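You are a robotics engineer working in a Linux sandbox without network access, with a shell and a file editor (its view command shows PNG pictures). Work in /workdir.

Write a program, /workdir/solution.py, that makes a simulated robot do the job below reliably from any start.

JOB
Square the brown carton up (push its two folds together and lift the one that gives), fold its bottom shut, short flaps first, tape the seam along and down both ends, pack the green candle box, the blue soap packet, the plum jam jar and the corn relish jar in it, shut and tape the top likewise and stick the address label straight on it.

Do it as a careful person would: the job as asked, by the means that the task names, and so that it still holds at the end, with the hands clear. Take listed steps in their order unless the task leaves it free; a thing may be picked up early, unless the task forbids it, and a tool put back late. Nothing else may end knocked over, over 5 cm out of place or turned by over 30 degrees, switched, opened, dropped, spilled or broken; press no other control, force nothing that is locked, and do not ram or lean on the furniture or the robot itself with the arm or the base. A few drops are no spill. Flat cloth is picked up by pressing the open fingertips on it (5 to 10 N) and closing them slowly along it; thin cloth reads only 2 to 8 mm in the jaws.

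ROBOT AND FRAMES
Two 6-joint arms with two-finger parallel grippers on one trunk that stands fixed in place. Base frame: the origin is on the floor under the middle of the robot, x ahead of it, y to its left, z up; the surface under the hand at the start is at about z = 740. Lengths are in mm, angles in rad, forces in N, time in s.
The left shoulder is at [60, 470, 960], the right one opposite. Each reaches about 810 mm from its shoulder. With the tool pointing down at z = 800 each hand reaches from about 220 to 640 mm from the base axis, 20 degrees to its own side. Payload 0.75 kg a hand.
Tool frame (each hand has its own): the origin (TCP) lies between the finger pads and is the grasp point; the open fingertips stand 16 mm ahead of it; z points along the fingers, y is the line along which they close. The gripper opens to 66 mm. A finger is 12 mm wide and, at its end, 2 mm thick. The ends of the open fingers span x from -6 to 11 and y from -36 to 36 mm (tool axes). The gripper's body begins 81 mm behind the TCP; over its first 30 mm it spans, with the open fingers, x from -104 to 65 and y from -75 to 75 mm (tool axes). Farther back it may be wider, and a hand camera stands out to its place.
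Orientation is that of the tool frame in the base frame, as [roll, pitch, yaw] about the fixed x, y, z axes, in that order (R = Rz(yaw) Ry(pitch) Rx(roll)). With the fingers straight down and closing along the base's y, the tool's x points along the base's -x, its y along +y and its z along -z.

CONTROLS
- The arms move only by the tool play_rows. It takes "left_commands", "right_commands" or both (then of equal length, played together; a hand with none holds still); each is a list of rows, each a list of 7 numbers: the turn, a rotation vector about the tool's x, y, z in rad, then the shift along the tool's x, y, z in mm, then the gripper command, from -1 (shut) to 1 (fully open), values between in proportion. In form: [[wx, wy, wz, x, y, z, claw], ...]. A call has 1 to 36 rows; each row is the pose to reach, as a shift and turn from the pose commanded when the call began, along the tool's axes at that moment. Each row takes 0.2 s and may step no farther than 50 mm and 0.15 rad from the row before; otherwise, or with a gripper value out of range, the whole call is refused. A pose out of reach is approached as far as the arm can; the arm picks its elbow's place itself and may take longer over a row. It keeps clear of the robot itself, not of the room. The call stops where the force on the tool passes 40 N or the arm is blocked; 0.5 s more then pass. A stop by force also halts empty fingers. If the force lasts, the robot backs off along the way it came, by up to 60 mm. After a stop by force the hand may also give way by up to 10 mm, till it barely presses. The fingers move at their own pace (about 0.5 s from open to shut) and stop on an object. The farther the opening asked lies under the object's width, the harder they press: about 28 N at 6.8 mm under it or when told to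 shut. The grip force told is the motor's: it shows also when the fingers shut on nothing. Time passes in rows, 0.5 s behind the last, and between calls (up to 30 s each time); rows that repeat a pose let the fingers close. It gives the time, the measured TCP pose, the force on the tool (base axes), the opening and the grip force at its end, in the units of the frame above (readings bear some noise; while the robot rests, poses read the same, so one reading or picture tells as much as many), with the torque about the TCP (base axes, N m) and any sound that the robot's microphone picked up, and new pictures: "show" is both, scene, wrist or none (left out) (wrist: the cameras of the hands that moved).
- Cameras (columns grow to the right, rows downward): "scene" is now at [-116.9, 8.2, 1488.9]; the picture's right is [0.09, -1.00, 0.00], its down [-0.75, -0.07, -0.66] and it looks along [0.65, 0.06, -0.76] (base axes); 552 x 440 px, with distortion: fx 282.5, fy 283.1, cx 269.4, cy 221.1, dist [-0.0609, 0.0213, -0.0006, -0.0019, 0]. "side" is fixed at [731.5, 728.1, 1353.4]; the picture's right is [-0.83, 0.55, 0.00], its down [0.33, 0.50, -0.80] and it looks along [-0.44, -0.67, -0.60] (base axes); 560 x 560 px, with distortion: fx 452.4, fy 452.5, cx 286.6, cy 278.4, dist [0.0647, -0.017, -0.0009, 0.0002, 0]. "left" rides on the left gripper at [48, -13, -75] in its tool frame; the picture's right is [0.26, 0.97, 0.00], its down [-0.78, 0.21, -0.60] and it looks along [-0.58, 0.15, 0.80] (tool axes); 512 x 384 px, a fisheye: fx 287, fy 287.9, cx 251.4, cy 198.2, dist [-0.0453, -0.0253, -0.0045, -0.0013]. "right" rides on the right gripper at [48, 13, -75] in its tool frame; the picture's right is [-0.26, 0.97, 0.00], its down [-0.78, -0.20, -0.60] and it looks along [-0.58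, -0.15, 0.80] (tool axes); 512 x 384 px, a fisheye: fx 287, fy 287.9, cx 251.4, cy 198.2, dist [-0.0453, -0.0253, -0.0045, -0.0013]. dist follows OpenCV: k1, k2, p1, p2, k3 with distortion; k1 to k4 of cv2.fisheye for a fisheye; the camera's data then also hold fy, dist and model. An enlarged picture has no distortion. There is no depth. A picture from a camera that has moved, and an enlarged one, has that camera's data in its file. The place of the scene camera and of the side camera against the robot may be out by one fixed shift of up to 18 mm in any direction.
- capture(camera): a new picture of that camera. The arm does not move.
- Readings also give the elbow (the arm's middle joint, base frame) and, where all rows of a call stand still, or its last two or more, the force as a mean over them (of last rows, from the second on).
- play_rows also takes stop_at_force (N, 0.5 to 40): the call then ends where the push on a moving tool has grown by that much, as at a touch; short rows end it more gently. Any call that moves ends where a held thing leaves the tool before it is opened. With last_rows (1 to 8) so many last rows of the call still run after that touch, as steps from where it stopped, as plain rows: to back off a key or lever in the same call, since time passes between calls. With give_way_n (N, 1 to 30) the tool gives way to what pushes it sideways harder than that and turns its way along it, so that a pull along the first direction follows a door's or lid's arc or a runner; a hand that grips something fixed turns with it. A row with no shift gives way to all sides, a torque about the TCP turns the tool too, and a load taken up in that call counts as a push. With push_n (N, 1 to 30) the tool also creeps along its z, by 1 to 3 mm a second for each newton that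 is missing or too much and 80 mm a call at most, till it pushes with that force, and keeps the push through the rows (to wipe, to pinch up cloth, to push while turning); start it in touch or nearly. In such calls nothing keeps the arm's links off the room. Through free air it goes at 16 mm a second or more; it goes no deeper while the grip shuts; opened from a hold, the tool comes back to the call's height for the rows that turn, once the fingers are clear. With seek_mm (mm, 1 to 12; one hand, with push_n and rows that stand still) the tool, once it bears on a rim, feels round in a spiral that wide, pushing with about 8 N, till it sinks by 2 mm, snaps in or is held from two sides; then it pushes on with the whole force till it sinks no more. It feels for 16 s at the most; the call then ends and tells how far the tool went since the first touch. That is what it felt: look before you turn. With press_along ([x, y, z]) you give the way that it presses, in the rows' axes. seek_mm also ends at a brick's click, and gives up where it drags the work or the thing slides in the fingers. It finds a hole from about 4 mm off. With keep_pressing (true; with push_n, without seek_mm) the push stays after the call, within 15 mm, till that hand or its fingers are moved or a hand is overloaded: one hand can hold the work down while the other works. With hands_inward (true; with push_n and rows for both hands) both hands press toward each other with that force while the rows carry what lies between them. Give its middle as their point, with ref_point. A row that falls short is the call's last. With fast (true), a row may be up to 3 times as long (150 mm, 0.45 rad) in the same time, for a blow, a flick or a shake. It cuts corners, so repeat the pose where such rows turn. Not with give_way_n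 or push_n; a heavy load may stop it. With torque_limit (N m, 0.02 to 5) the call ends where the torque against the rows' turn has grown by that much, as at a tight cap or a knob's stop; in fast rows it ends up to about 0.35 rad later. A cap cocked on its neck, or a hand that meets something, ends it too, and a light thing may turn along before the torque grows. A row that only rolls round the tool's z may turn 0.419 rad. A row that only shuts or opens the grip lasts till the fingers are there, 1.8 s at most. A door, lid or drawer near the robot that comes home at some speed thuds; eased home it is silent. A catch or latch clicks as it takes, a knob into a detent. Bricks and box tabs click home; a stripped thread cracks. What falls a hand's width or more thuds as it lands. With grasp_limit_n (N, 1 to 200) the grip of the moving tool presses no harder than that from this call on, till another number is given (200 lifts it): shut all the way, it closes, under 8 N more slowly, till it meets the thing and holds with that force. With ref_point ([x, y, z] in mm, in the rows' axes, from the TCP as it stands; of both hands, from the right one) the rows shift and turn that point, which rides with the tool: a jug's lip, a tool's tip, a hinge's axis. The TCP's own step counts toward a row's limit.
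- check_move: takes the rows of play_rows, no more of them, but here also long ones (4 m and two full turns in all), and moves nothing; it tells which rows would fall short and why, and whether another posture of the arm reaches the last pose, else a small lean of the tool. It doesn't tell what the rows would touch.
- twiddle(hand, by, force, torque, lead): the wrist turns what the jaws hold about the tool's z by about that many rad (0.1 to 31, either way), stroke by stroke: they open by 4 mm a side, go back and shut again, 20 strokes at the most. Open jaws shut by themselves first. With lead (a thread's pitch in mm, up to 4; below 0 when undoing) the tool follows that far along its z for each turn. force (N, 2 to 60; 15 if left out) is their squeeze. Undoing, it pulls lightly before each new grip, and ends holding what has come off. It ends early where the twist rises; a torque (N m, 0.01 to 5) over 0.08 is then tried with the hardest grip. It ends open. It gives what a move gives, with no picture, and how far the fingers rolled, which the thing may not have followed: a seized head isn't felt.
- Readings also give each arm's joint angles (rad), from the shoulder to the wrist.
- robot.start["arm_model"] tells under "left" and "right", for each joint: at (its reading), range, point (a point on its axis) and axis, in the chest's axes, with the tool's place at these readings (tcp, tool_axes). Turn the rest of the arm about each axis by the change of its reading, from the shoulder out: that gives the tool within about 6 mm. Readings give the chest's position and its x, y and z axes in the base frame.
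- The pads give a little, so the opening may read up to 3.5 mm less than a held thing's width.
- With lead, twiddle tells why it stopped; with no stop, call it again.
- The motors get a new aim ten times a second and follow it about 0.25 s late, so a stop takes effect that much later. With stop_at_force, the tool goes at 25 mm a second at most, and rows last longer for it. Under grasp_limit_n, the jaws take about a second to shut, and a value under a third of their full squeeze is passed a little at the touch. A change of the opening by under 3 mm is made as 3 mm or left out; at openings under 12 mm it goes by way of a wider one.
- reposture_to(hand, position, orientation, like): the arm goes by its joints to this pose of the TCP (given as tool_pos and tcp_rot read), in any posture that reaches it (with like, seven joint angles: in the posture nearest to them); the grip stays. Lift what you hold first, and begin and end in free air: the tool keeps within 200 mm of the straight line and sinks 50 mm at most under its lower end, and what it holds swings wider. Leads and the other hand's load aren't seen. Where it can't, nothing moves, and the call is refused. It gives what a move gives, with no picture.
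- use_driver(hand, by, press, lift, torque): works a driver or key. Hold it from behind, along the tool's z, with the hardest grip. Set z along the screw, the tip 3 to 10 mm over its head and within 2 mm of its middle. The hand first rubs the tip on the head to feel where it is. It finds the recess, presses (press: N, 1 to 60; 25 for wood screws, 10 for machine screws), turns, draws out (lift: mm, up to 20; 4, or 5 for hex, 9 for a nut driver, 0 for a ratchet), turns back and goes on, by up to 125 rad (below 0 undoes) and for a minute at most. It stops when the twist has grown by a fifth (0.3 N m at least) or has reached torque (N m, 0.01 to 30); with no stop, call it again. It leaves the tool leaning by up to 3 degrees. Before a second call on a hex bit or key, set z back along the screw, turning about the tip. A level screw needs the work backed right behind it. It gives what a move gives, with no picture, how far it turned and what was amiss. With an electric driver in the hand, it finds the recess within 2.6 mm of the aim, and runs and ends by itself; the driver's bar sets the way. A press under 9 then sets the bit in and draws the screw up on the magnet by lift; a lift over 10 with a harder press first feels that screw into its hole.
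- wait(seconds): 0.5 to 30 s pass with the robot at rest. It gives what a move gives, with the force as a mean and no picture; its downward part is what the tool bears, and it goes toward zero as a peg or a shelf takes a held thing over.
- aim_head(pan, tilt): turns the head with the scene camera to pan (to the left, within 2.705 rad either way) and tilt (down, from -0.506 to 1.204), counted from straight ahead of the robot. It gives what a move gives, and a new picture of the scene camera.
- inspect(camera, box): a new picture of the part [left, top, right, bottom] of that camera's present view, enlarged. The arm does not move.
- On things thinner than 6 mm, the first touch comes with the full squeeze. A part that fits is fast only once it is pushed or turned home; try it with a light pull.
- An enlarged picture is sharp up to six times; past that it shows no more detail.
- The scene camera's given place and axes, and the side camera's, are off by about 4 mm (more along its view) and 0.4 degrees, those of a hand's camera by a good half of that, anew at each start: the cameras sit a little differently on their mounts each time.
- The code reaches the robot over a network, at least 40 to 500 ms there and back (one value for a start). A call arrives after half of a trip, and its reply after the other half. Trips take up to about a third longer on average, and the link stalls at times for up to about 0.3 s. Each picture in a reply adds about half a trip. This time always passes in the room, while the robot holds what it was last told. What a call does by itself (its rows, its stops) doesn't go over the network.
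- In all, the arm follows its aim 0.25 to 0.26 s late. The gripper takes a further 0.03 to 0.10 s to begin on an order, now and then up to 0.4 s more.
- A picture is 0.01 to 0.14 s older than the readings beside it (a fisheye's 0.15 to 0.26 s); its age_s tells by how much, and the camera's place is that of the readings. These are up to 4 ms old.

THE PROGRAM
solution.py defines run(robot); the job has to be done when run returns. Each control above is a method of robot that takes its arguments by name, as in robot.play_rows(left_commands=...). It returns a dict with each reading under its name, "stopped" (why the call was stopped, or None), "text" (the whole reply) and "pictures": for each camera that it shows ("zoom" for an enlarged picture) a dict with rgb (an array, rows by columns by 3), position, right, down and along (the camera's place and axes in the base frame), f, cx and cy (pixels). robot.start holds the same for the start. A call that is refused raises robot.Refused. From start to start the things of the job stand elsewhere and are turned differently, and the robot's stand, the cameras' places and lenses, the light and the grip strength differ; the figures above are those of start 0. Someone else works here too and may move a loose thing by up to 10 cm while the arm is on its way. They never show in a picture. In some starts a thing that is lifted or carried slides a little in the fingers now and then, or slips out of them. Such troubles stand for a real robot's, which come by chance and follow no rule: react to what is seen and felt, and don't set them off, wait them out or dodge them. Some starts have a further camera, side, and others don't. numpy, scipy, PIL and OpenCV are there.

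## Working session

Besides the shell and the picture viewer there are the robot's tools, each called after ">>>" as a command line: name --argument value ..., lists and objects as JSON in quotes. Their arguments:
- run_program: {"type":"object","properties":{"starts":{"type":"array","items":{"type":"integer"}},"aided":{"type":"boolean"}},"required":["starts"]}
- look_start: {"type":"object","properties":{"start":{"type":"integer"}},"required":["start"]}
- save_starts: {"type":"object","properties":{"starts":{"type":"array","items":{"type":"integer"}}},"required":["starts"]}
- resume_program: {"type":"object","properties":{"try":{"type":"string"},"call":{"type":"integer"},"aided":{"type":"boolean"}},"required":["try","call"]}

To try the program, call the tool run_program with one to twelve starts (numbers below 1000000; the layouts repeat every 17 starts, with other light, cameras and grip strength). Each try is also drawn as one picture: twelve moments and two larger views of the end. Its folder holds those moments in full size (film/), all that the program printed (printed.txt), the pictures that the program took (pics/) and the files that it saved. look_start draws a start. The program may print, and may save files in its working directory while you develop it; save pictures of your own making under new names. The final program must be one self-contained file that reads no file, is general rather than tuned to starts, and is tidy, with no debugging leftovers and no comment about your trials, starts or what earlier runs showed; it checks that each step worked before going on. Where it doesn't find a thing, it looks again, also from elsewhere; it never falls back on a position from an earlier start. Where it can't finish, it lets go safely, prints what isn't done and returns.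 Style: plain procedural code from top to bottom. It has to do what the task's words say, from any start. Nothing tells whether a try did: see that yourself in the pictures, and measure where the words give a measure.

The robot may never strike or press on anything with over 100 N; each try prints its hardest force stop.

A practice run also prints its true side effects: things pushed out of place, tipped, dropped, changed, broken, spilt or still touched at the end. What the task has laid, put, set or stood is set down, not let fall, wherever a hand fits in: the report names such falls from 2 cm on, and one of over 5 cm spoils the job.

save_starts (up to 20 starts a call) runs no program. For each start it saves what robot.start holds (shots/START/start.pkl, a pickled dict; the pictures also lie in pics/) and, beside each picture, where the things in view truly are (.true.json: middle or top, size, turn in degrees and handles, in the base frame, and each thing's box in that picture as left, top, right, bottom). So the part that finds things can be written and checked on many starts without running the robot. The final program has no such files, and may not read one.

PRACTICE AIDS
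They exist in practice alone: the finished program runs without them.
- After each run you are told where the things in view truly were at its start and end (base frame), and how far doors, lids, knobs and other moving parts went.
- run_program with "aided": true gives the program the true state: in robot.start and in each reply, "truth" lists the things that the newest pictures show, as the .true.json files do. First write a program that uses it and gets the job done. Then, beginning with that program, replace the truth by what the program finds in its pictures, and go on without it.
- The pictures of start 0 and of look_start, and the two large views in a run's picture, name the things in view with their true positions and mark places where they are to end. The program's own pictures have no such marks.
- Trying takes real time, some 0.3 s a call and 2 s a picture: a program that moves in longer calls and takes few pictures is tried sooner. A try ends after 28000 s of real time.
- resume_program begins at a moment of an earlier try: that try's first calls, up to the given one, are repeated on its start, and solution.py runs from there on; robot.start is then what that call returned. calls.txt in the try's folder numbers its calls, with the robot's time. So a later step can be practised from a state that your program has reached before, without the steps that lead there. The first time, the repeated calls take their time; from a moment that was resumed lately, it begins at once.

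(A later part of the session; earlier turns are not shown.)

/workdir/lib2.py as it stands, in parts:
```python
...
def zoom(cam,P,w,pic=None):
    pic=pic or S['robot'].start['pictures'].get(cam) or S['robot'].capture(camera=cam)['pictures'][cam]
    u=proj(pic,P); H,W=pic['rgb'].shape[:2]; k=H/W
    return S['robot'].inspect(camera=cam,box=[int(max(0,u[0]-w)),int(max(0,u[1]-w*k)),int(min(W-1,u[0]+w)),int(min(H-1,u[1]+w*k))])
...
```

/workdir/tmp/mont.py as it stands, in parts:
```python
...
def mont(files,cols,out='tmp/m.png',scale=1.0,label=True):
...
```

View /workdir/tmp/m.png

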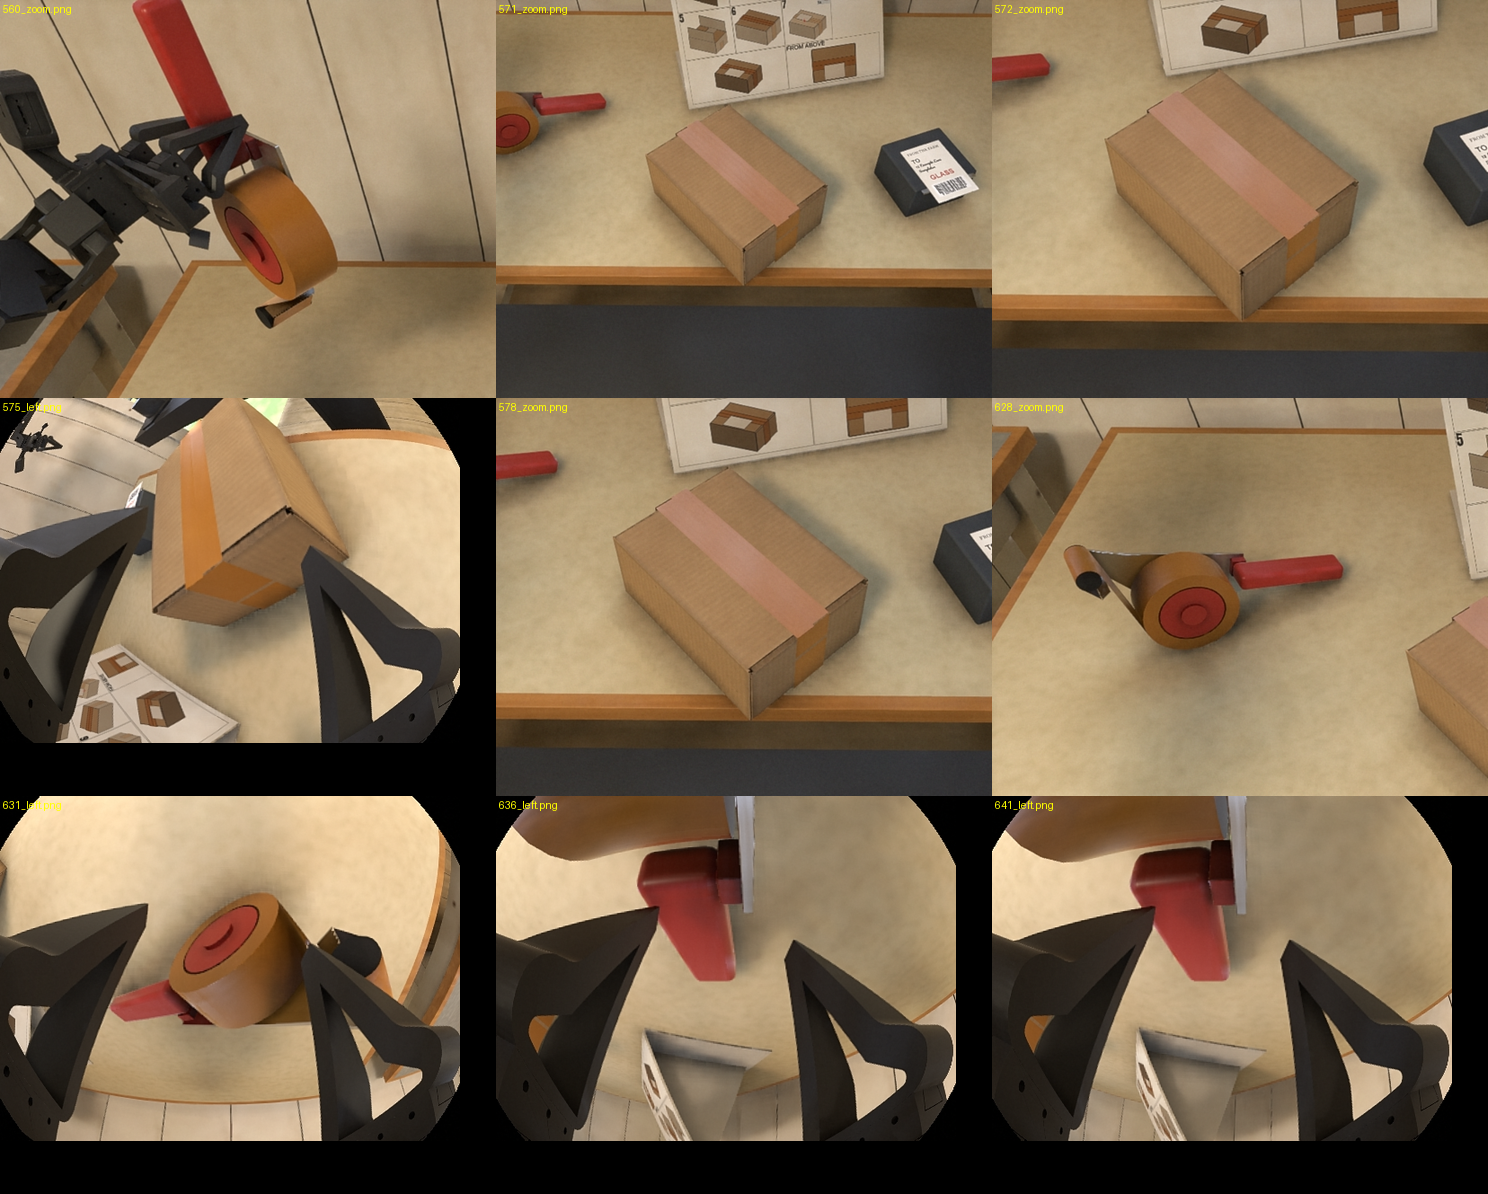

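```bash
cd /workdir; ls runs/150_start303/pics | grep png | tr '\n' ' '; sed -n 104,150p runs/150_start303/calls.txt | tr '\n' ';'; python3 - <<'E'
import sys,glob; sys.path.insert(0,'tmp'); from mont import mont
d=sorted(glob.glob('runs/150_start303/pics/*zoom.png'))
d=[f for f in d if int(f.split('/')[-1][:3])>60]
print(len(d))
mont(d[:12],4,'tmp/m.png',0.68)
E
grep -n "def feel" -A32 core.py lib2.py | cut -d- -f3- ; grep -n "def bear" -A22 core.py lib2.py | cut -d- -f3-; grep -n "def approach" -A32 lib2.py| cut -d- -f3-; sed -n 133,150p work5.py; grep -n "def attempt\|def recover\|def back_off" -A30 work5.py lib2.py dev.py| cut -d- -f3- | head -80
```

```text
000_left.png 000_right.png 000_scene.png 000_side.png 004_scene.png 005_zoom.png 006_zoom.png 007_zoom.png 008_zoom.png 009_zoom.png 015_left.png 019_left.png 023_left.png 027_left.png 031_left.png 040_right.png 044_right.png 048_right.png 052_right.png 056_right.png 059_zoom.png 060_zoom.png 061_zoom.png 062_zoom.png 063_zoom.png 067_left.png 083_zoom.png 097_zoom.png 102_zoom.png 146_zoom.png 147_zoom.png 148_zoom.png 150_zoom.png 163_zoom.png 164_zoom.png 166_zoom.png 168_zoom.png 181_zoom.png 182_zoom.png 183_zoom.png 186_zoom.png 199_zoom.png 200_zoom.png 201_zoom.png 203_zoom.png 216_zoom.png 217_zoom.png 218_zoom.png 221_zoom.png 104 182.2 s play_rows;105 183.1 s play_rows;106 184.5 s play_rows;107 186.2 s play_rows;108 187.6 s play_rows;109 189.5 s play_rows;110 191.4 s play_rows;111 193.2 s play_rows;112 195.1 s play_rows;113 196.4 s play_rows;114 197.8 s play_rows;115 199.1 s play_rows;116 200.6 s play_rows;117 205.1 s play_rows;118 212.8 s play_rows;119 213.1 s inspect;120 213.9 s inspect;121 214.3 s inspect;122 218.8 s play_rows;123 219.0 s inspect;124 220.1 s play_rows;125 221.0 s play_rows;126 221.9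 s play_rows;127 222.8 s play_rows;128 225.0 s play_rows;129 226.3 s play_rows;130 227.8 s play_rows;131 229.0 s play_rows;132 230.5 s play_rows;133 234.3 s play_rows;134 236.0 s play_rows;135 236.2 s inspect;136 237.1 s inspect;137 237.5 s inspect;138 242.4 s play_rows;139 242.6 s inspect;140 243.6 s play_rows;141 244.5 s play_rows;142 245.4 s play_rows;143 246.3 s play_rows;144 248.3 s play_rows;145 249.6 s play_rows;146 251.1 s play_rows;147 252.3 s play_rows;148 253.8 s play_rows;149 257.9 s play_rows;150 259.6 s play_rows;26
core.py:334:def feel(directions, reach, step=3.0):
    """Step along {hand: direction} until each hand meets something; say whether they did."""
    def effort(hand):
        return np.array([lag(hand, directions[hand]) / 3.5, push(hand, directions[hand]) / 7])

    least = {h: effort(h) for h in directions}
    for _ in range(int(reach / step)):
        play({h: [shifted(aim(h), step * directions[h])] for h in least})
        least = {h: np.minimum(e, effort(h)) for h, e in least.items()}
        for hand in [h for h, e in least.items() if (effort(h) - e).sum() > 1.5]:
            del least[hand]
            rest(hand)
        if not least:
            break
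    return not least


def bear(hand, force, direction=-Z):
    """Press with that many newtons, also through the moves that follow, until ease is called."""
    for _ in range(6):
        lack = force - push(hand, direction)
        if abs(lack) < 2.5:
            return
        ARM[hand]['force'] = np.clip(ARM[hand]['force'] @ direction + 0.8 * lack, -20, force + 12) * direction
        move(hand, aim(hand))


def ease(*hands):
    for hand in hands:
        ARM[hand]['force'] = np.zeros(3)


# ---------------------------------------------------------------- planning

lib2.py:169:def feel(hands,d,reach,step=3.0,limit=2.5):
    """Step along d till each hand trails its aim by limit more than at first."""
    base={h:lag(h,d) for h in hands}; todo=list(hands); out={}
    for i in range(int(reach/step)):
        play({h:[(aim(h)[0]+step*d,)] for h in todo})
        for h in list(todo):

            if lag(h,d)-base[h]>limit: todo.remove(h); out[h]=pose(h)
        if not todo: return out
    raise Trouble('nothing felt')
def edge(P,R): return P-R@[11,0,16]
def thing(r,name,tag=''):
    t=truth(r).get(name)
    print(tag,name,None if t is None else {k:t[k] for k in ('centre','yaw','tilt','foot_top_z','handles') if k in t})
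    return t
ROLLER=np.array([141,-50.5,0.]); GRIP=np.array([-55,-17,-4.]); RT=turn(Y,14)@np.diag([1.,-1,-1])
_c=np.array([[cosd(a),sind(a),0] for a in range(0,360,10)])
HULL=np.vstack([ROLLER+12*_c+[0,0,z] for z in (-28,26)]+[[32,8,z]+54*_c for z in (-24,24)]+[[[-35,-35,-29],[-35,10,-29]]])
def gunR(psi,th,rho): return turn(Z,psi)@turn(Y,th)@turn(X,rho)
def gun_key(P,G,g=None): return (P+G@(GRIP-ROLLER),G@RT,g)
def on_nose(P,G,dz=0):
    P=P.copy(); P[2]=740+dz-((HULL-ROLLER)@G.T)[:,2].min(); return gun_key(P,G)
def gun_truth(r,tag=''):
    t=truth(r).get('red tape gun')
    if t is None: print(tag,'no gun'); return
    p,R=pose('left'); G=R@RT.T
    print(tag,'gun in hand: centre',G.T@(np.array(t['centre'])-p)+GRIP,'handle',G.T@(np.array(t['handles'][0])-p)+GRIP-[-93.3,-17.2,0],t['tilt'],t['foot_top_z'],'gap',gap('left'),'Tq',(G.T@S['r']['left_wrist_torque']).round(2).tolist())
TIP=np.array([5,0,16.])
def at(P,R,g=None): return (P-R@TIP,R,g)
def leaning(d,deg,flip=1):
    """Fingers down, their tips leaning toward d by deg; the camera's side faces d (flip=-1: away)."""
    return axes_x(-Z*cosd(deg)+d*sind(deg),flip*(d*cosd(deg)+Z*sind(deg)))
def swing2(goals,**kw):

    """Press with that many newtons, also through the moves that follow, until ease is called."""
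    for _ in range(6):
        lack = force - push(hand, direction)
        if abs(lack) < 2.5:
            return
        ARM[hand]['force'] = np.clip(ARM[hand]['force'] @ direction + 0.8 * lack, -20, force + 12) * direction
        move(hand, aim(hand))


def ease(*hands):
    for hand in hands:
        ARM[hand]['force'] = np.zeros(3)


# ---------------------------------------------------------------- planning

def block(centre, size, R=np.eye(3)):
    return np.asarray(centre, float), np.asarray(size, float) / 2, R


def distance_to_block(points, thing):
    centre, half, R = thing
317:def approach(make,hands=HANDS):




C)<6: settle(hands); return K


       'putting the tape gun back': [(check_gun,)]}


def run(robot):
    connect(robot)
    WORLD.update(blocks={}, things={}, fallen={}, lost=None, held=None, label=None, taped=None)
    for done, steps in enumerate(JOB.values()):
        try:
            for step in steps:
                attempt(*step)
        except Trouble:
            if WORLD['label']:
                do_if_possible((feel, {'right': -Z}, 210, 5), (let_label_go,))
            print('Not done:', ', '.join(list(JOB)[done:]))
            return
    print('The carton is packed, taped and labelled.')
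work5.py:43:def back_off(hand):
    if aim(hand)[2] == 0 and gap(hand) > 1:
        jaws(hand, min(OPEN, gap(hand) + 25))
    withdraw(hand, 30, step=10)
    nudge(hand, 50 * Z, step=15)


def stand_back():
    """After a mishap, put the load back, stop pressing, let go of all but the label and take the hands clear."""
    do_if_possible((set_down,))
    ease(*HANDS)
    if WORLD['label']:
        do_if_possible((back_off, 'left'), (raise_label,), (park, 'left'))
    else:
        do_if_possible((back_off, 'right'), (set_down,), (set_down,), (give_up_load,), (back_off, 'left'),
                       (park, 'right'), (park, 'left'))


def look_again():
    """Find the carton, in any of the states that a mishap may have left it in, and the loose things."""
    yaws = range(-45, 46, 15)
    set_box(**likeliest(zoom(WORLD['blocks']['carton'][0], 400), [{}, *WORLD['doubts']], yaws))
    look_at_carton(yaws, reach=200, hands_free=True)
    if WORLD['taped'] != 'upright':
        look_at_goods()


work5.py:70:def attempt(step, *arguments):
    """Each step can be begun again from what the cameras show."""
    WORLD['doubts'] = []
    for mishaps in range(6):
        try:
            if mishaps and 'station' in WORLD:
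                look_again()
                if WORLD['box']['state'] != 'lying' and min(WORLD['box']['folds']) > 30 and not WORLD['label']:
                    do_if_possible((push_into_place,))
            return step(*arguments)
        except Exception as trouble:
            print(f'{step.__name__}: {trouble}'); log_trouble(trouble)
            stand_back()
    raise Trouble('given up')


def seal():
    """Shut the long flaps and tape them, unless that is done; tape over what is left bare."""
    if WORLD['taped'] != WORLD['box']['state']:
        if WORLD['box']['folds'][0] < 0:
            shut_top()
        else:
            fold_long_flaps()
        tape_seam()
    for passes in range(3):
        bare = bare_places()
        if not bare.any():
            return
        if bare.mean() > 0.6:
            WORLD['taped'] = None
        if passes == 2 or not WORLD['taped']:
```

View /workdir/tmp/m.png

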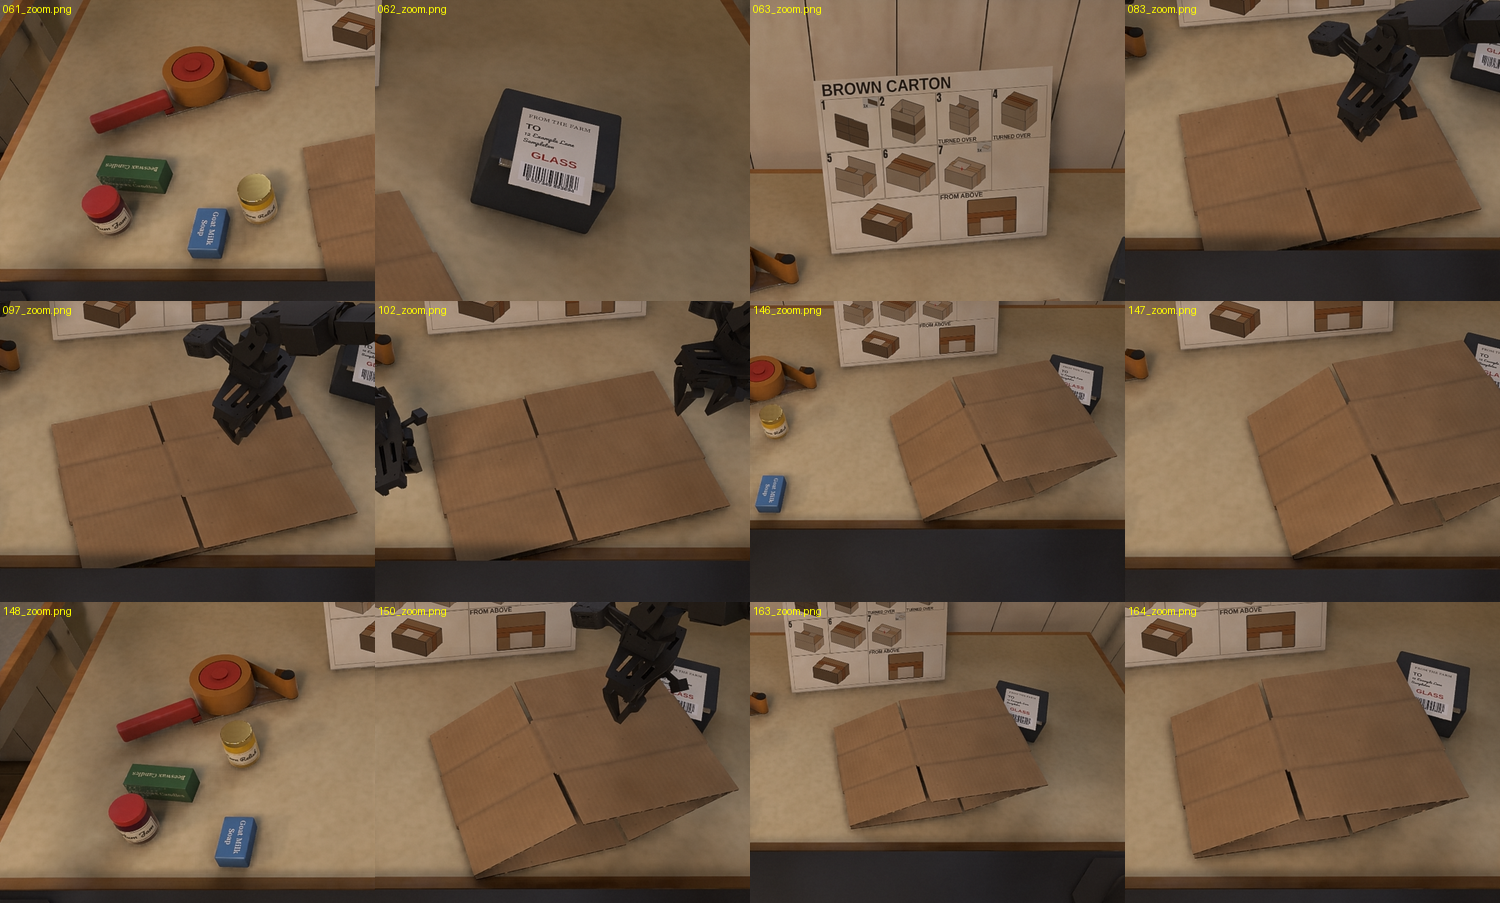

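```bash
cd /workdir; grep -n "def distance_to_block" -A8 core.py | cut -d- -f2-; grep -n "def let_go" -A14 core.py work*.py | cut -d- -f3-; grep -n "def approach" -A32 core.py | cut -d- -f2-; grep -n "def withdraw" -A4 core.py | cut -d- -f2-; grep -n "def leaning" -A6 core.py| cut -d- -f2-; grep -n "fallen" core.py sight.py look1.py work*.py dev.py dry.py; sed -n 1,42p work5.py; cat mk.py; cat dev.py | sed -n 60,126p; cat old/exp30.py; ls runs | tail -60 | tr '\n' ' '
```

```text
372:def distance_to_block(points, thing):
    centre, half, R = thing
    d = np.abs((points - centre) @ R) - half
    return np.linalg.norm(np.maximum(d, 0), axis=-1) + np.minimum(d.max(-1), 0)


ROOM = {'table': block([500, 0, TABLE - 100], [2000, 3000, 200]),
        'stand': block([-5, 0, 790], [400, 1400, 116])}

work3.py:208:def let_go(opening):
    ARM['left']['load'] = WORLD['held'] = None
    jaws('left', opening)


def room_at(name, point, low_keys):
    """The room that a good at this point leaves to the carton, to the hand that packs it and to the left hand's keys."""
    half, turned = np.array(GOODS[name]) / 2, turn(Z, WORLD['things'][name][1])
    station = block(WORLD['station'] + 14 * Y, [LONG + 80, SHORT + 84, 400], turn(Z, 39))
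    spread = block(WORLD['station'] + 20 * Y, [LONG + 10, SHORT + 120, 400], turn(Z, 44))
    return min(distance_to_block(point, station) - half[0], distance_to_block(point, spread) - 42,
               *[hand_room(shifted(key, 0, 0), (point, half, turned)) for key in low_keys])


def free_place(name, low_keys):
532:def approach(options, look, skip=('carton', 'arm')):
    """Bring each hand to the start of its best list of keys, look again, and return the lists.

    options gives each hand a function that makes the lists from what was last seen.
    """
    for _ in range(4):
        picked = {}
        for hand, make in options.items():
            lists = make()
            picked[hand], q = choose(hand, lists, skip)
            travel(hand, q, lists[picked[hand]][0][2])
        look()
        keys = {hand: make()[picked[hand]] for hand, make in options.items()}
        if all(k and np.linalg.norm(k[0][0] - aim(h)[0]) < 18 and trace(h, k, ARM[h]['q']) is not None
               for h, k in keys.items()):
            play({h: k[:1] for h, k in keys.items()})
            settle(*keys)
            return keys
    raise Trouble('the work does not stay put')


def bend_elbow(hand):
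    """An outstretched arm has to be drawn in by its joints."""
    q = joints(hand) - ARM[hand]['offset']
    q = q + (0.8 - q[2]) * np.array([0, -0.6, 1, 0, -0.4, 0])
    position, R = forward(hand, q)
    LINK['reply'] = LINK['robot'].reposture_to(hand=hand, position=position.tolist(), like=np.insert(q, 2, 0).tolist(),
                                               orientation=Rotation.from_matrix(R).as_euler('xyz').tolist())
    adopt(hand)


def park(*hands):
    """Stand clear of the work and of the head camera's view."""
297:def withdraw(hand, distance, **options):
    nudge(hand, -distance * aim(hand)[1][:, 2], **options)


def jaws(hand, opening, **options):
90:def leaning(toward, lean, flip=1):
    """Fingers down, tips leaning one way and side by side; flip=1 turns the camera that way."""
    return axes(toward * sind(lean) - Z * cosd(lean), flip * np.cross(toward, Z))


def tips_at(point, R, opening, finger=0):
    """The key that puts one fingertip (finger=1 or -1, along y) or their middle at a point."""
sight.py:261:    fall, height = FALLS[name][:2] if WORLD['fallen'].get(name) else (np.eye(3), LOOKS[name][1])
look1.py:191:    return 'jar' in name and not WORLD['fallen'].get(name)
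look1.py:198:    if WORLD['fallen'].get(name):  # the gun's steel plate or a jar's label is then on top
look1.py:236:    """Find a thing that may have fallen over; from above, the hand's camera tells where its top is."""
look1.py:237:    def match(picture, fallen, place, reach):
look1.py:238:        WORLD['fallen'][name] = fallen
look1.py:248:        fallen = match(view, True, last, 400) > match(view, False, last, 400)
look1.py:249:        if match(view, fallen, last, 400) < 0.38:
work2.py:86:        pinch = GRIP - (25 * X if WORLD['fallen'].get('red tape gun') else 0)  # clear of the steel plate
work2.py:127:        if WORLD['fallen'].get('red tape gun'):
work3.py:188:        if not WORLD['fallen'].get(name):
work5.py:138:    WORLD.update(blocks={}, things={}, fallen={}, lost=None, held=None, label=None, taped=None)
dev.py:80:    LINK['calls'] = globals().get('CALLS', 0); connect(Counting(robot)); WORLD.update(blocks={}, things={}, fallen={}, lost=None, held=None, label=None, taped=None, doubts=[])


# ------------------------------------------------------------ the whole job

def draw_gun_clear():
    """Flaps that no tape holds yet spring up, so from the near end the gun goes round the carton."""
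    position, R = pose('left')
    (a, b, c), (u, n) = where(position + R @ WORLD['hold'][0]), box_axes()
    if where(position)[0] < -100 and b < 100:
        roll(on_near_wall(-152, min(c, 30)), *WAY_TO_NEAR_END[::-1], step=15)
    else:
        nudge('left', (c < 3 and a > 110) * max(0, 150 - a) * u)
        nudge('left', (a > 130) * max(0, 130 - b) * n)
        nudge('left', max(0, 50 - c) * Z)


def set_down():
    """Put what the left hand holds back where it was taken."""
    if ARM['left']['load'] is None or gap('left') < 12:
        return
    name, keys = WORLD['held']
    if name in GOODS:
        nudge('left', max(0, keys[1][0][2] + 200 - aim('left')[0][2]) * Z)
        travel('left', choose('left', [keys[:2]])[1], 0)
        lower_to(shifted(keys[1], Z, 0))
        let_go(keys[1][2])
    else:
        draw_gun_clear()
        put_gun_back()
    set_thing(name, [*WORLD['things'][name][0][:2], WORLD['things'][name][1]])


def give_up_load():
    """What cannot be put back is lowered until something bears it."""
    if WORLD['held']:
        name, ARM['left']['load'] = WORLD['held'][0], None
        WORLD.update(held=None, lost=name)
        set_thing(name, [*WORLD['things'][name][0][:2], WORLD['things'][name][1]])
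        if gap('left') > 12:
            feel({'left': -Z}, 400, 5)


"""mk.py FIRST LAST [TRY_FOLDER] : solution.py for the stages FIRST..LAST (resumed at FIRST from that try)"""
import sys,pickle,base64,glob,re,os
ALL=[l.strip() for l in open('stages.txt') if l.strip()]
def source(extra=''):
    return ''.join(open(f).read() for f in ['core.py','model.py','sight.py','look1.py']+sorted(glob.glob('work?.py'))+['dev.py'])+(open('exp.py').read() if os.path.exists('exp.py') else '')+extra
if __name__=='__main__':
    a,b=sys.argv[1:3]; stages=ALL[ALL.index(a):ALL.index(b)+1] if b in ALL else b.split(";")
    extra=f'\nSTAGES={stages!r}\n'
    if len(sys.argv)>3:
        d=glob.glob(f'runs/{int(sys.argv[3]):03d}_start'+(sys.argv[4] if len(sys.argv)>4 else '*'))[0]; marks=[l for l in open(d+'/log.txt') if '=====' in l]
        line=[l for l in marks if l.split('===== ')[1].strip()==a] or [marks[-1]]
        call=int(line[0][1:].split()[0]); f=open(d+'/state.pkl','rb')
        while True:
            s=pickle.load(f)
            if s[0]==call: break
        extra+=f'CALLS={call}\nSAVED={base64.b64encode(s[1])!r}\n'; print('resume',os.path.basename(d),'call',call,line[0].strip())
    open('solution.py','w').write(source(extra))
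    t = true_carton()
    log(f"look {x[:2].round()} yaw {x[3]:.0f} wall {x[4]:.0f} m {match:.2f}", *(['err', np.r_[x[:2] - t[0][:2], wrap(x[3] - yaw_of(t[1])), x[4] - t[2]].round(), t[3]] if t else []))
def saw_thing(name, x, match):
    t = {t['name']: t for t in LINK.get('last_truth', [])}.get(name)
    log(f"   saw {name.split()[-2:][0]} {x.round()} m {match:.2f}", *(['err', np.r_[x[:2] - t['centre'][:2], 0 if 'jar' in name else wrap(x[2] - t['yaw'], 180)].round()] if t else []))
def saw_held(x, match, held):
    t = {t['name']: t for t in LINK.get('last_truth', [])}.get('red tape gun'); p, R = pose('left'); P = lambda v: p + R @ (x[:3] + held @ (v - GRIP)); M = np.array([*box_axes(), Z])
    if t: ec, eh = M @ (P(np.zeros(3)) - t['centre']), M @ (P(np.array([-93.3, -17.2, 0])) - t['handles'][0])
    log(f'   held {x.round()} m {match:.2f} roller', where(P(ROLLER)).round(), *(['err c', ec.round(), 'h', eh.round()] if t else []))
def side_zoom(P, half):
    pic = WORLD.get('side')
    if pic is None: return zoom(P, half)
    c = project(pic, P); w = half * pic['f'] / np.linalg.norm(P - pic['position'])
    try: LINK['robot'].inspect(camera='side', box=[int(max(0, c[0] - w)), int(max(0, c[1] - w)), int(min(559, c[0] + w)), int(min(559, c[1] + w))])
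    except LINK['robot'].Refused: LINK['calls'] += 0
def peek(side=False):
    if DRY: return
    (side_zoom if side else zoom)(WORLD['blocks']['carton'][0], 290); t = true_carton()
    if t: log(f'   true {t[0][:2].round()} yaw {yaw_of(t[1]):.0f} wall {t[2]:.0f}', t[3])
def run(robot):
    LINK['calls'] = globals().get('CALLS', 0); connect(Counting(robot)); WORLD.update(blocks={}, things={}, fallen={}, lost=None, held=None, label=None, taped=None, doubts=[])
    if not DRY and 'side' in robot.start.get('pictures', {}): WORLD['side'] = {k: v for k, v in develop(robot.start, 'side').items() if k in ('position', 'f', 'middle', 'axes')}
    if 'SAVED' in globals():
        a, w, e = pickle.loads(base64.b64decode(SAVED)); ARM.update(a); WORLD.update(w); ERRORS.update(e); CASTS.update(w.get('casts', {}))
    for stage in STAGES:
        LINK['stage'] = stage
        if not DRY: log('=====', stage); save_state()
        try: eval(stage) if '(' in stage else attempt(*eval(stage.rstrip('2') + ','))
        except Trouble as e:
            print('TROUBLE in', stage, e, [f.name+':'+str(f.lineno) for f in traceback.extract_tb(e.__traceback__)[2:]]); log('TROUBLE', e); return finish()
    if not DRY: log('===== end'); save_state(); print('done', LINK['reply']['time']); finish()
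def log_trouble(e):
    t = ' '.join(f.name + ':' + str(f.lineno) for f in traceback.extract_tb(e.__traceback__)[1:]); log('TROUBLE', repr(e) if type(e) is not Trouble else e, t)
    if DRY: print(t)
def _staged(name):
    f = globals()[name]
    def g(*a):
        LINK['stage'] = name
        if not DRY: log('=====', name + '()' + ' ' * (WORLD['box']['state'] == 'upright' and name not in ('shut_top', 'turn_over')) + '#' * (WORLD['box']['state'] == 'upright' and name not in ('shut_top', 'turn_over'))); save_state()
        return f(*a)
    globals()[name] = g
for _n in 'free_carton square_up stand_up fold_long_flaps shut_top bring_gun take_gun tape_near_end tape_along tape_far_end put_gun_back turn_over'.split(): _staged(_n)
def finish():
    if not DRY and 'carton' in WORLD['blocks']: log('END'); peek(); peek(True)
def check(hand, keys):
    Q = trace(hand, [aim(hand), *keys], ARM[hand]['q'])
    if Q is None: return
    c = clearances(hand, Q, 22, ('carton',)); c = {n: round(v.min()) for n, v in c.items() if v.min() < 10 and (n != 'stand' or v.min() < -12)}
    m = min(map(joint_margin, Q)); b = np.abs(Q[:, 4]).min()
    if min([0,*[v + 12 * (n in ('stand', 'arm')) - 10 * (n == 'leaflet') for n, v in c.items()]]) < -6 or m < 0.1 or b < 0.15 or Q[:,2].min()-CRANK < 0.35: log(f"   {LINK.get('stage')} option: check {where(keys[-1][0]+keys[-1][1]@WORLD['hold'][0]).round()} margin {m:.2f} q4 {b:.2f} elbow {Q[:,2].min()-CRANK:.2f}", c)
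def see_roller(P=None):
    if not DRY: (zoom if P is not None and where(P)[0] < 0 else side_zoom)(pose('left')[0] + pose('left')[1] @ WORLD['hold'][0] if P is None else P, 130)
DRY_WIDTH = {'take_gun': 22}
def see_goods():
    if DRY: return
    for t in LINK['robot'].capture(camera='left').get('truth', []):
        if t['name'] in GOODS and t['name'] not in WORLD['blocks']: log('   in', t['name'], where(np.array(t['centre'])).round(), round(wrap(t['yaw'] - yaw_of(WORLD['box']['u']), 180)), t['tilt'])
def see_gun(name='red tape gun'):
    note('gun'); zoom(pose('left')[0] * [1, 1, 0] + 850 * Z, 280); t = {t['name']: t for t in LINK['last_truth']}.get(name)
    if t: log('   true', name, {k: t.get(k) for k in ('centre', 'yaw', 'tilt', 'foot_top_z', 'handles')}, 'tcp', pose('left')[0])
FAULTS = set()
def fault(tag):
    if tag in FAULTS: FAULTS.remove(tag); raise Trouble('made-up fault ' + tag)
def see_label(tag):
    if DRY: return
    note(tag); (side_zoom if tag in ('end', 'up 40', 'up 10') else zoom)(pose('right')[0] if tag != 'end' else at(0, 0, 0), 130); t = {t['name']: t for t in LINK['last_truth']}.get('address label')
    if t: log('   label', where(np.array(t['centre'])).round(), round(t['yaw'] - yaw_of(WORLD['box']['u'])), t['tilt'], t['foot_top_z'])
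def finish(): LINK['robot'].aim_head(pan=2.0, tilt=0)
_find = find
def find(picture, name, *a):
    if WORLD['lost'] == name or WORLD['fallen'].get(name):
        if LINK.get('kept') is not picture:
            LINK['kept'] = picture
            with open('fall.pkl', 'ab') as f: pickle.dump((LINK['calls'], name, picture, {k: v for k, v in WORLD.items() if k != 'side'}, LINK['last_truth']), f)
        t = {t['name']: t for t in LINK['last_truth']}.get(name)
        log('   as fallen' if WORLD['fallen'].get(name) else '   as usual', t and {k: t.get(k) for k in ('centre', 'yaw', 'tilt')})
    return _find(picture, name, *a)
def tip_jar(name, yaws):
    def options():
        out = []
        for yaw in yaws:
            for k in righting_options(WORLD['things'][name][0] - 8 * Z, yaw):
                out.append([k[-1], shifted(k[-2], 0, OPEN), *k[-3:1:-1], shifted(k[1], 0, 0), k[0]])
        return out
    keys = grip(name, options, 50); move('left', *keys[2:-2], step=12); lower_to(keys[-2]); let_go(OPEN)
    WORLD['lost'] = name; move('left', keys[-1], step=12); park('left')
def mend(name):
    look_at_goods(); keys = take(name, lambda: [[shifted(k, 70 * Z), k] for k in grips_on(name, 0)])
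    set_thing(name, [*WORLD['things'][name][0][:2], 0]); let_go(OPEN); nudge('left', 80 * Z); park('left')
def flip_gun(more):
    home, yaw = WORLD['gun home'] = WORLD['things']['red tape gun']; near = np.array([min(home[0], 490), max(home[1], 470), home[2]])
    slide_gun(near, yaw); turn_gun_over(near, yaw + more)
def safely(f, *a):
    try: f(*a)
    except Exception as e: log_trouble(e); stand_back()
def test_jars():
    for name, yaws in (('plum jam jar', (60, 130, -20, -100)), ('corn relish jar', (-120, -50, 20, 100))):
        log('== tip', name); safely(tip_jar, name, yaws); log('== mend', name); safely(mend, name)
def test_gun():
    log('== flip'); safely(flip_gun, 170 if WORLD['things']['red tape gun'][1] < -88 else 15); log('== mend'); safely(check_gun)
_turn_gun_over = turn_gun_over; _move = move
def turn_gun_over(*a):
    def move_(*b, **k):
        _move(*b, **k)
        if k.get('bend') == 4.5: see_gun()
    globals()['move'] = move_
    try: _turn_gun_over(*a)
    finally: globals()['move'] = _move
141_start83 142_start128 142_start140 142_start198 142_start203 142_start83 143_start128 143_start140 143_start198 143_start203 144_start128 144_start83 145_start255 145_start256 145_start257 145_start259 145_start261 145_start263 145_start264 145_start265 145_start266 145_start268 145_start270 145_start271 146_start257 146_start265 146_start266 146_start271 147_start265 147_start266 147_start270 147_start271 148_start264 148_start265 148_start266 148_start270 149_start272 149_start273 149_start274 149_start275 149_start276 149_start277 149_start278 149_start279 149_start280 149_start281 149_start282 149_start283 150_start270 150_start271 150_start284 150_start285 150_start286 150_start287 150_start288 150_start301 150_start302 150_start303 150_start304 150_start305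 
```

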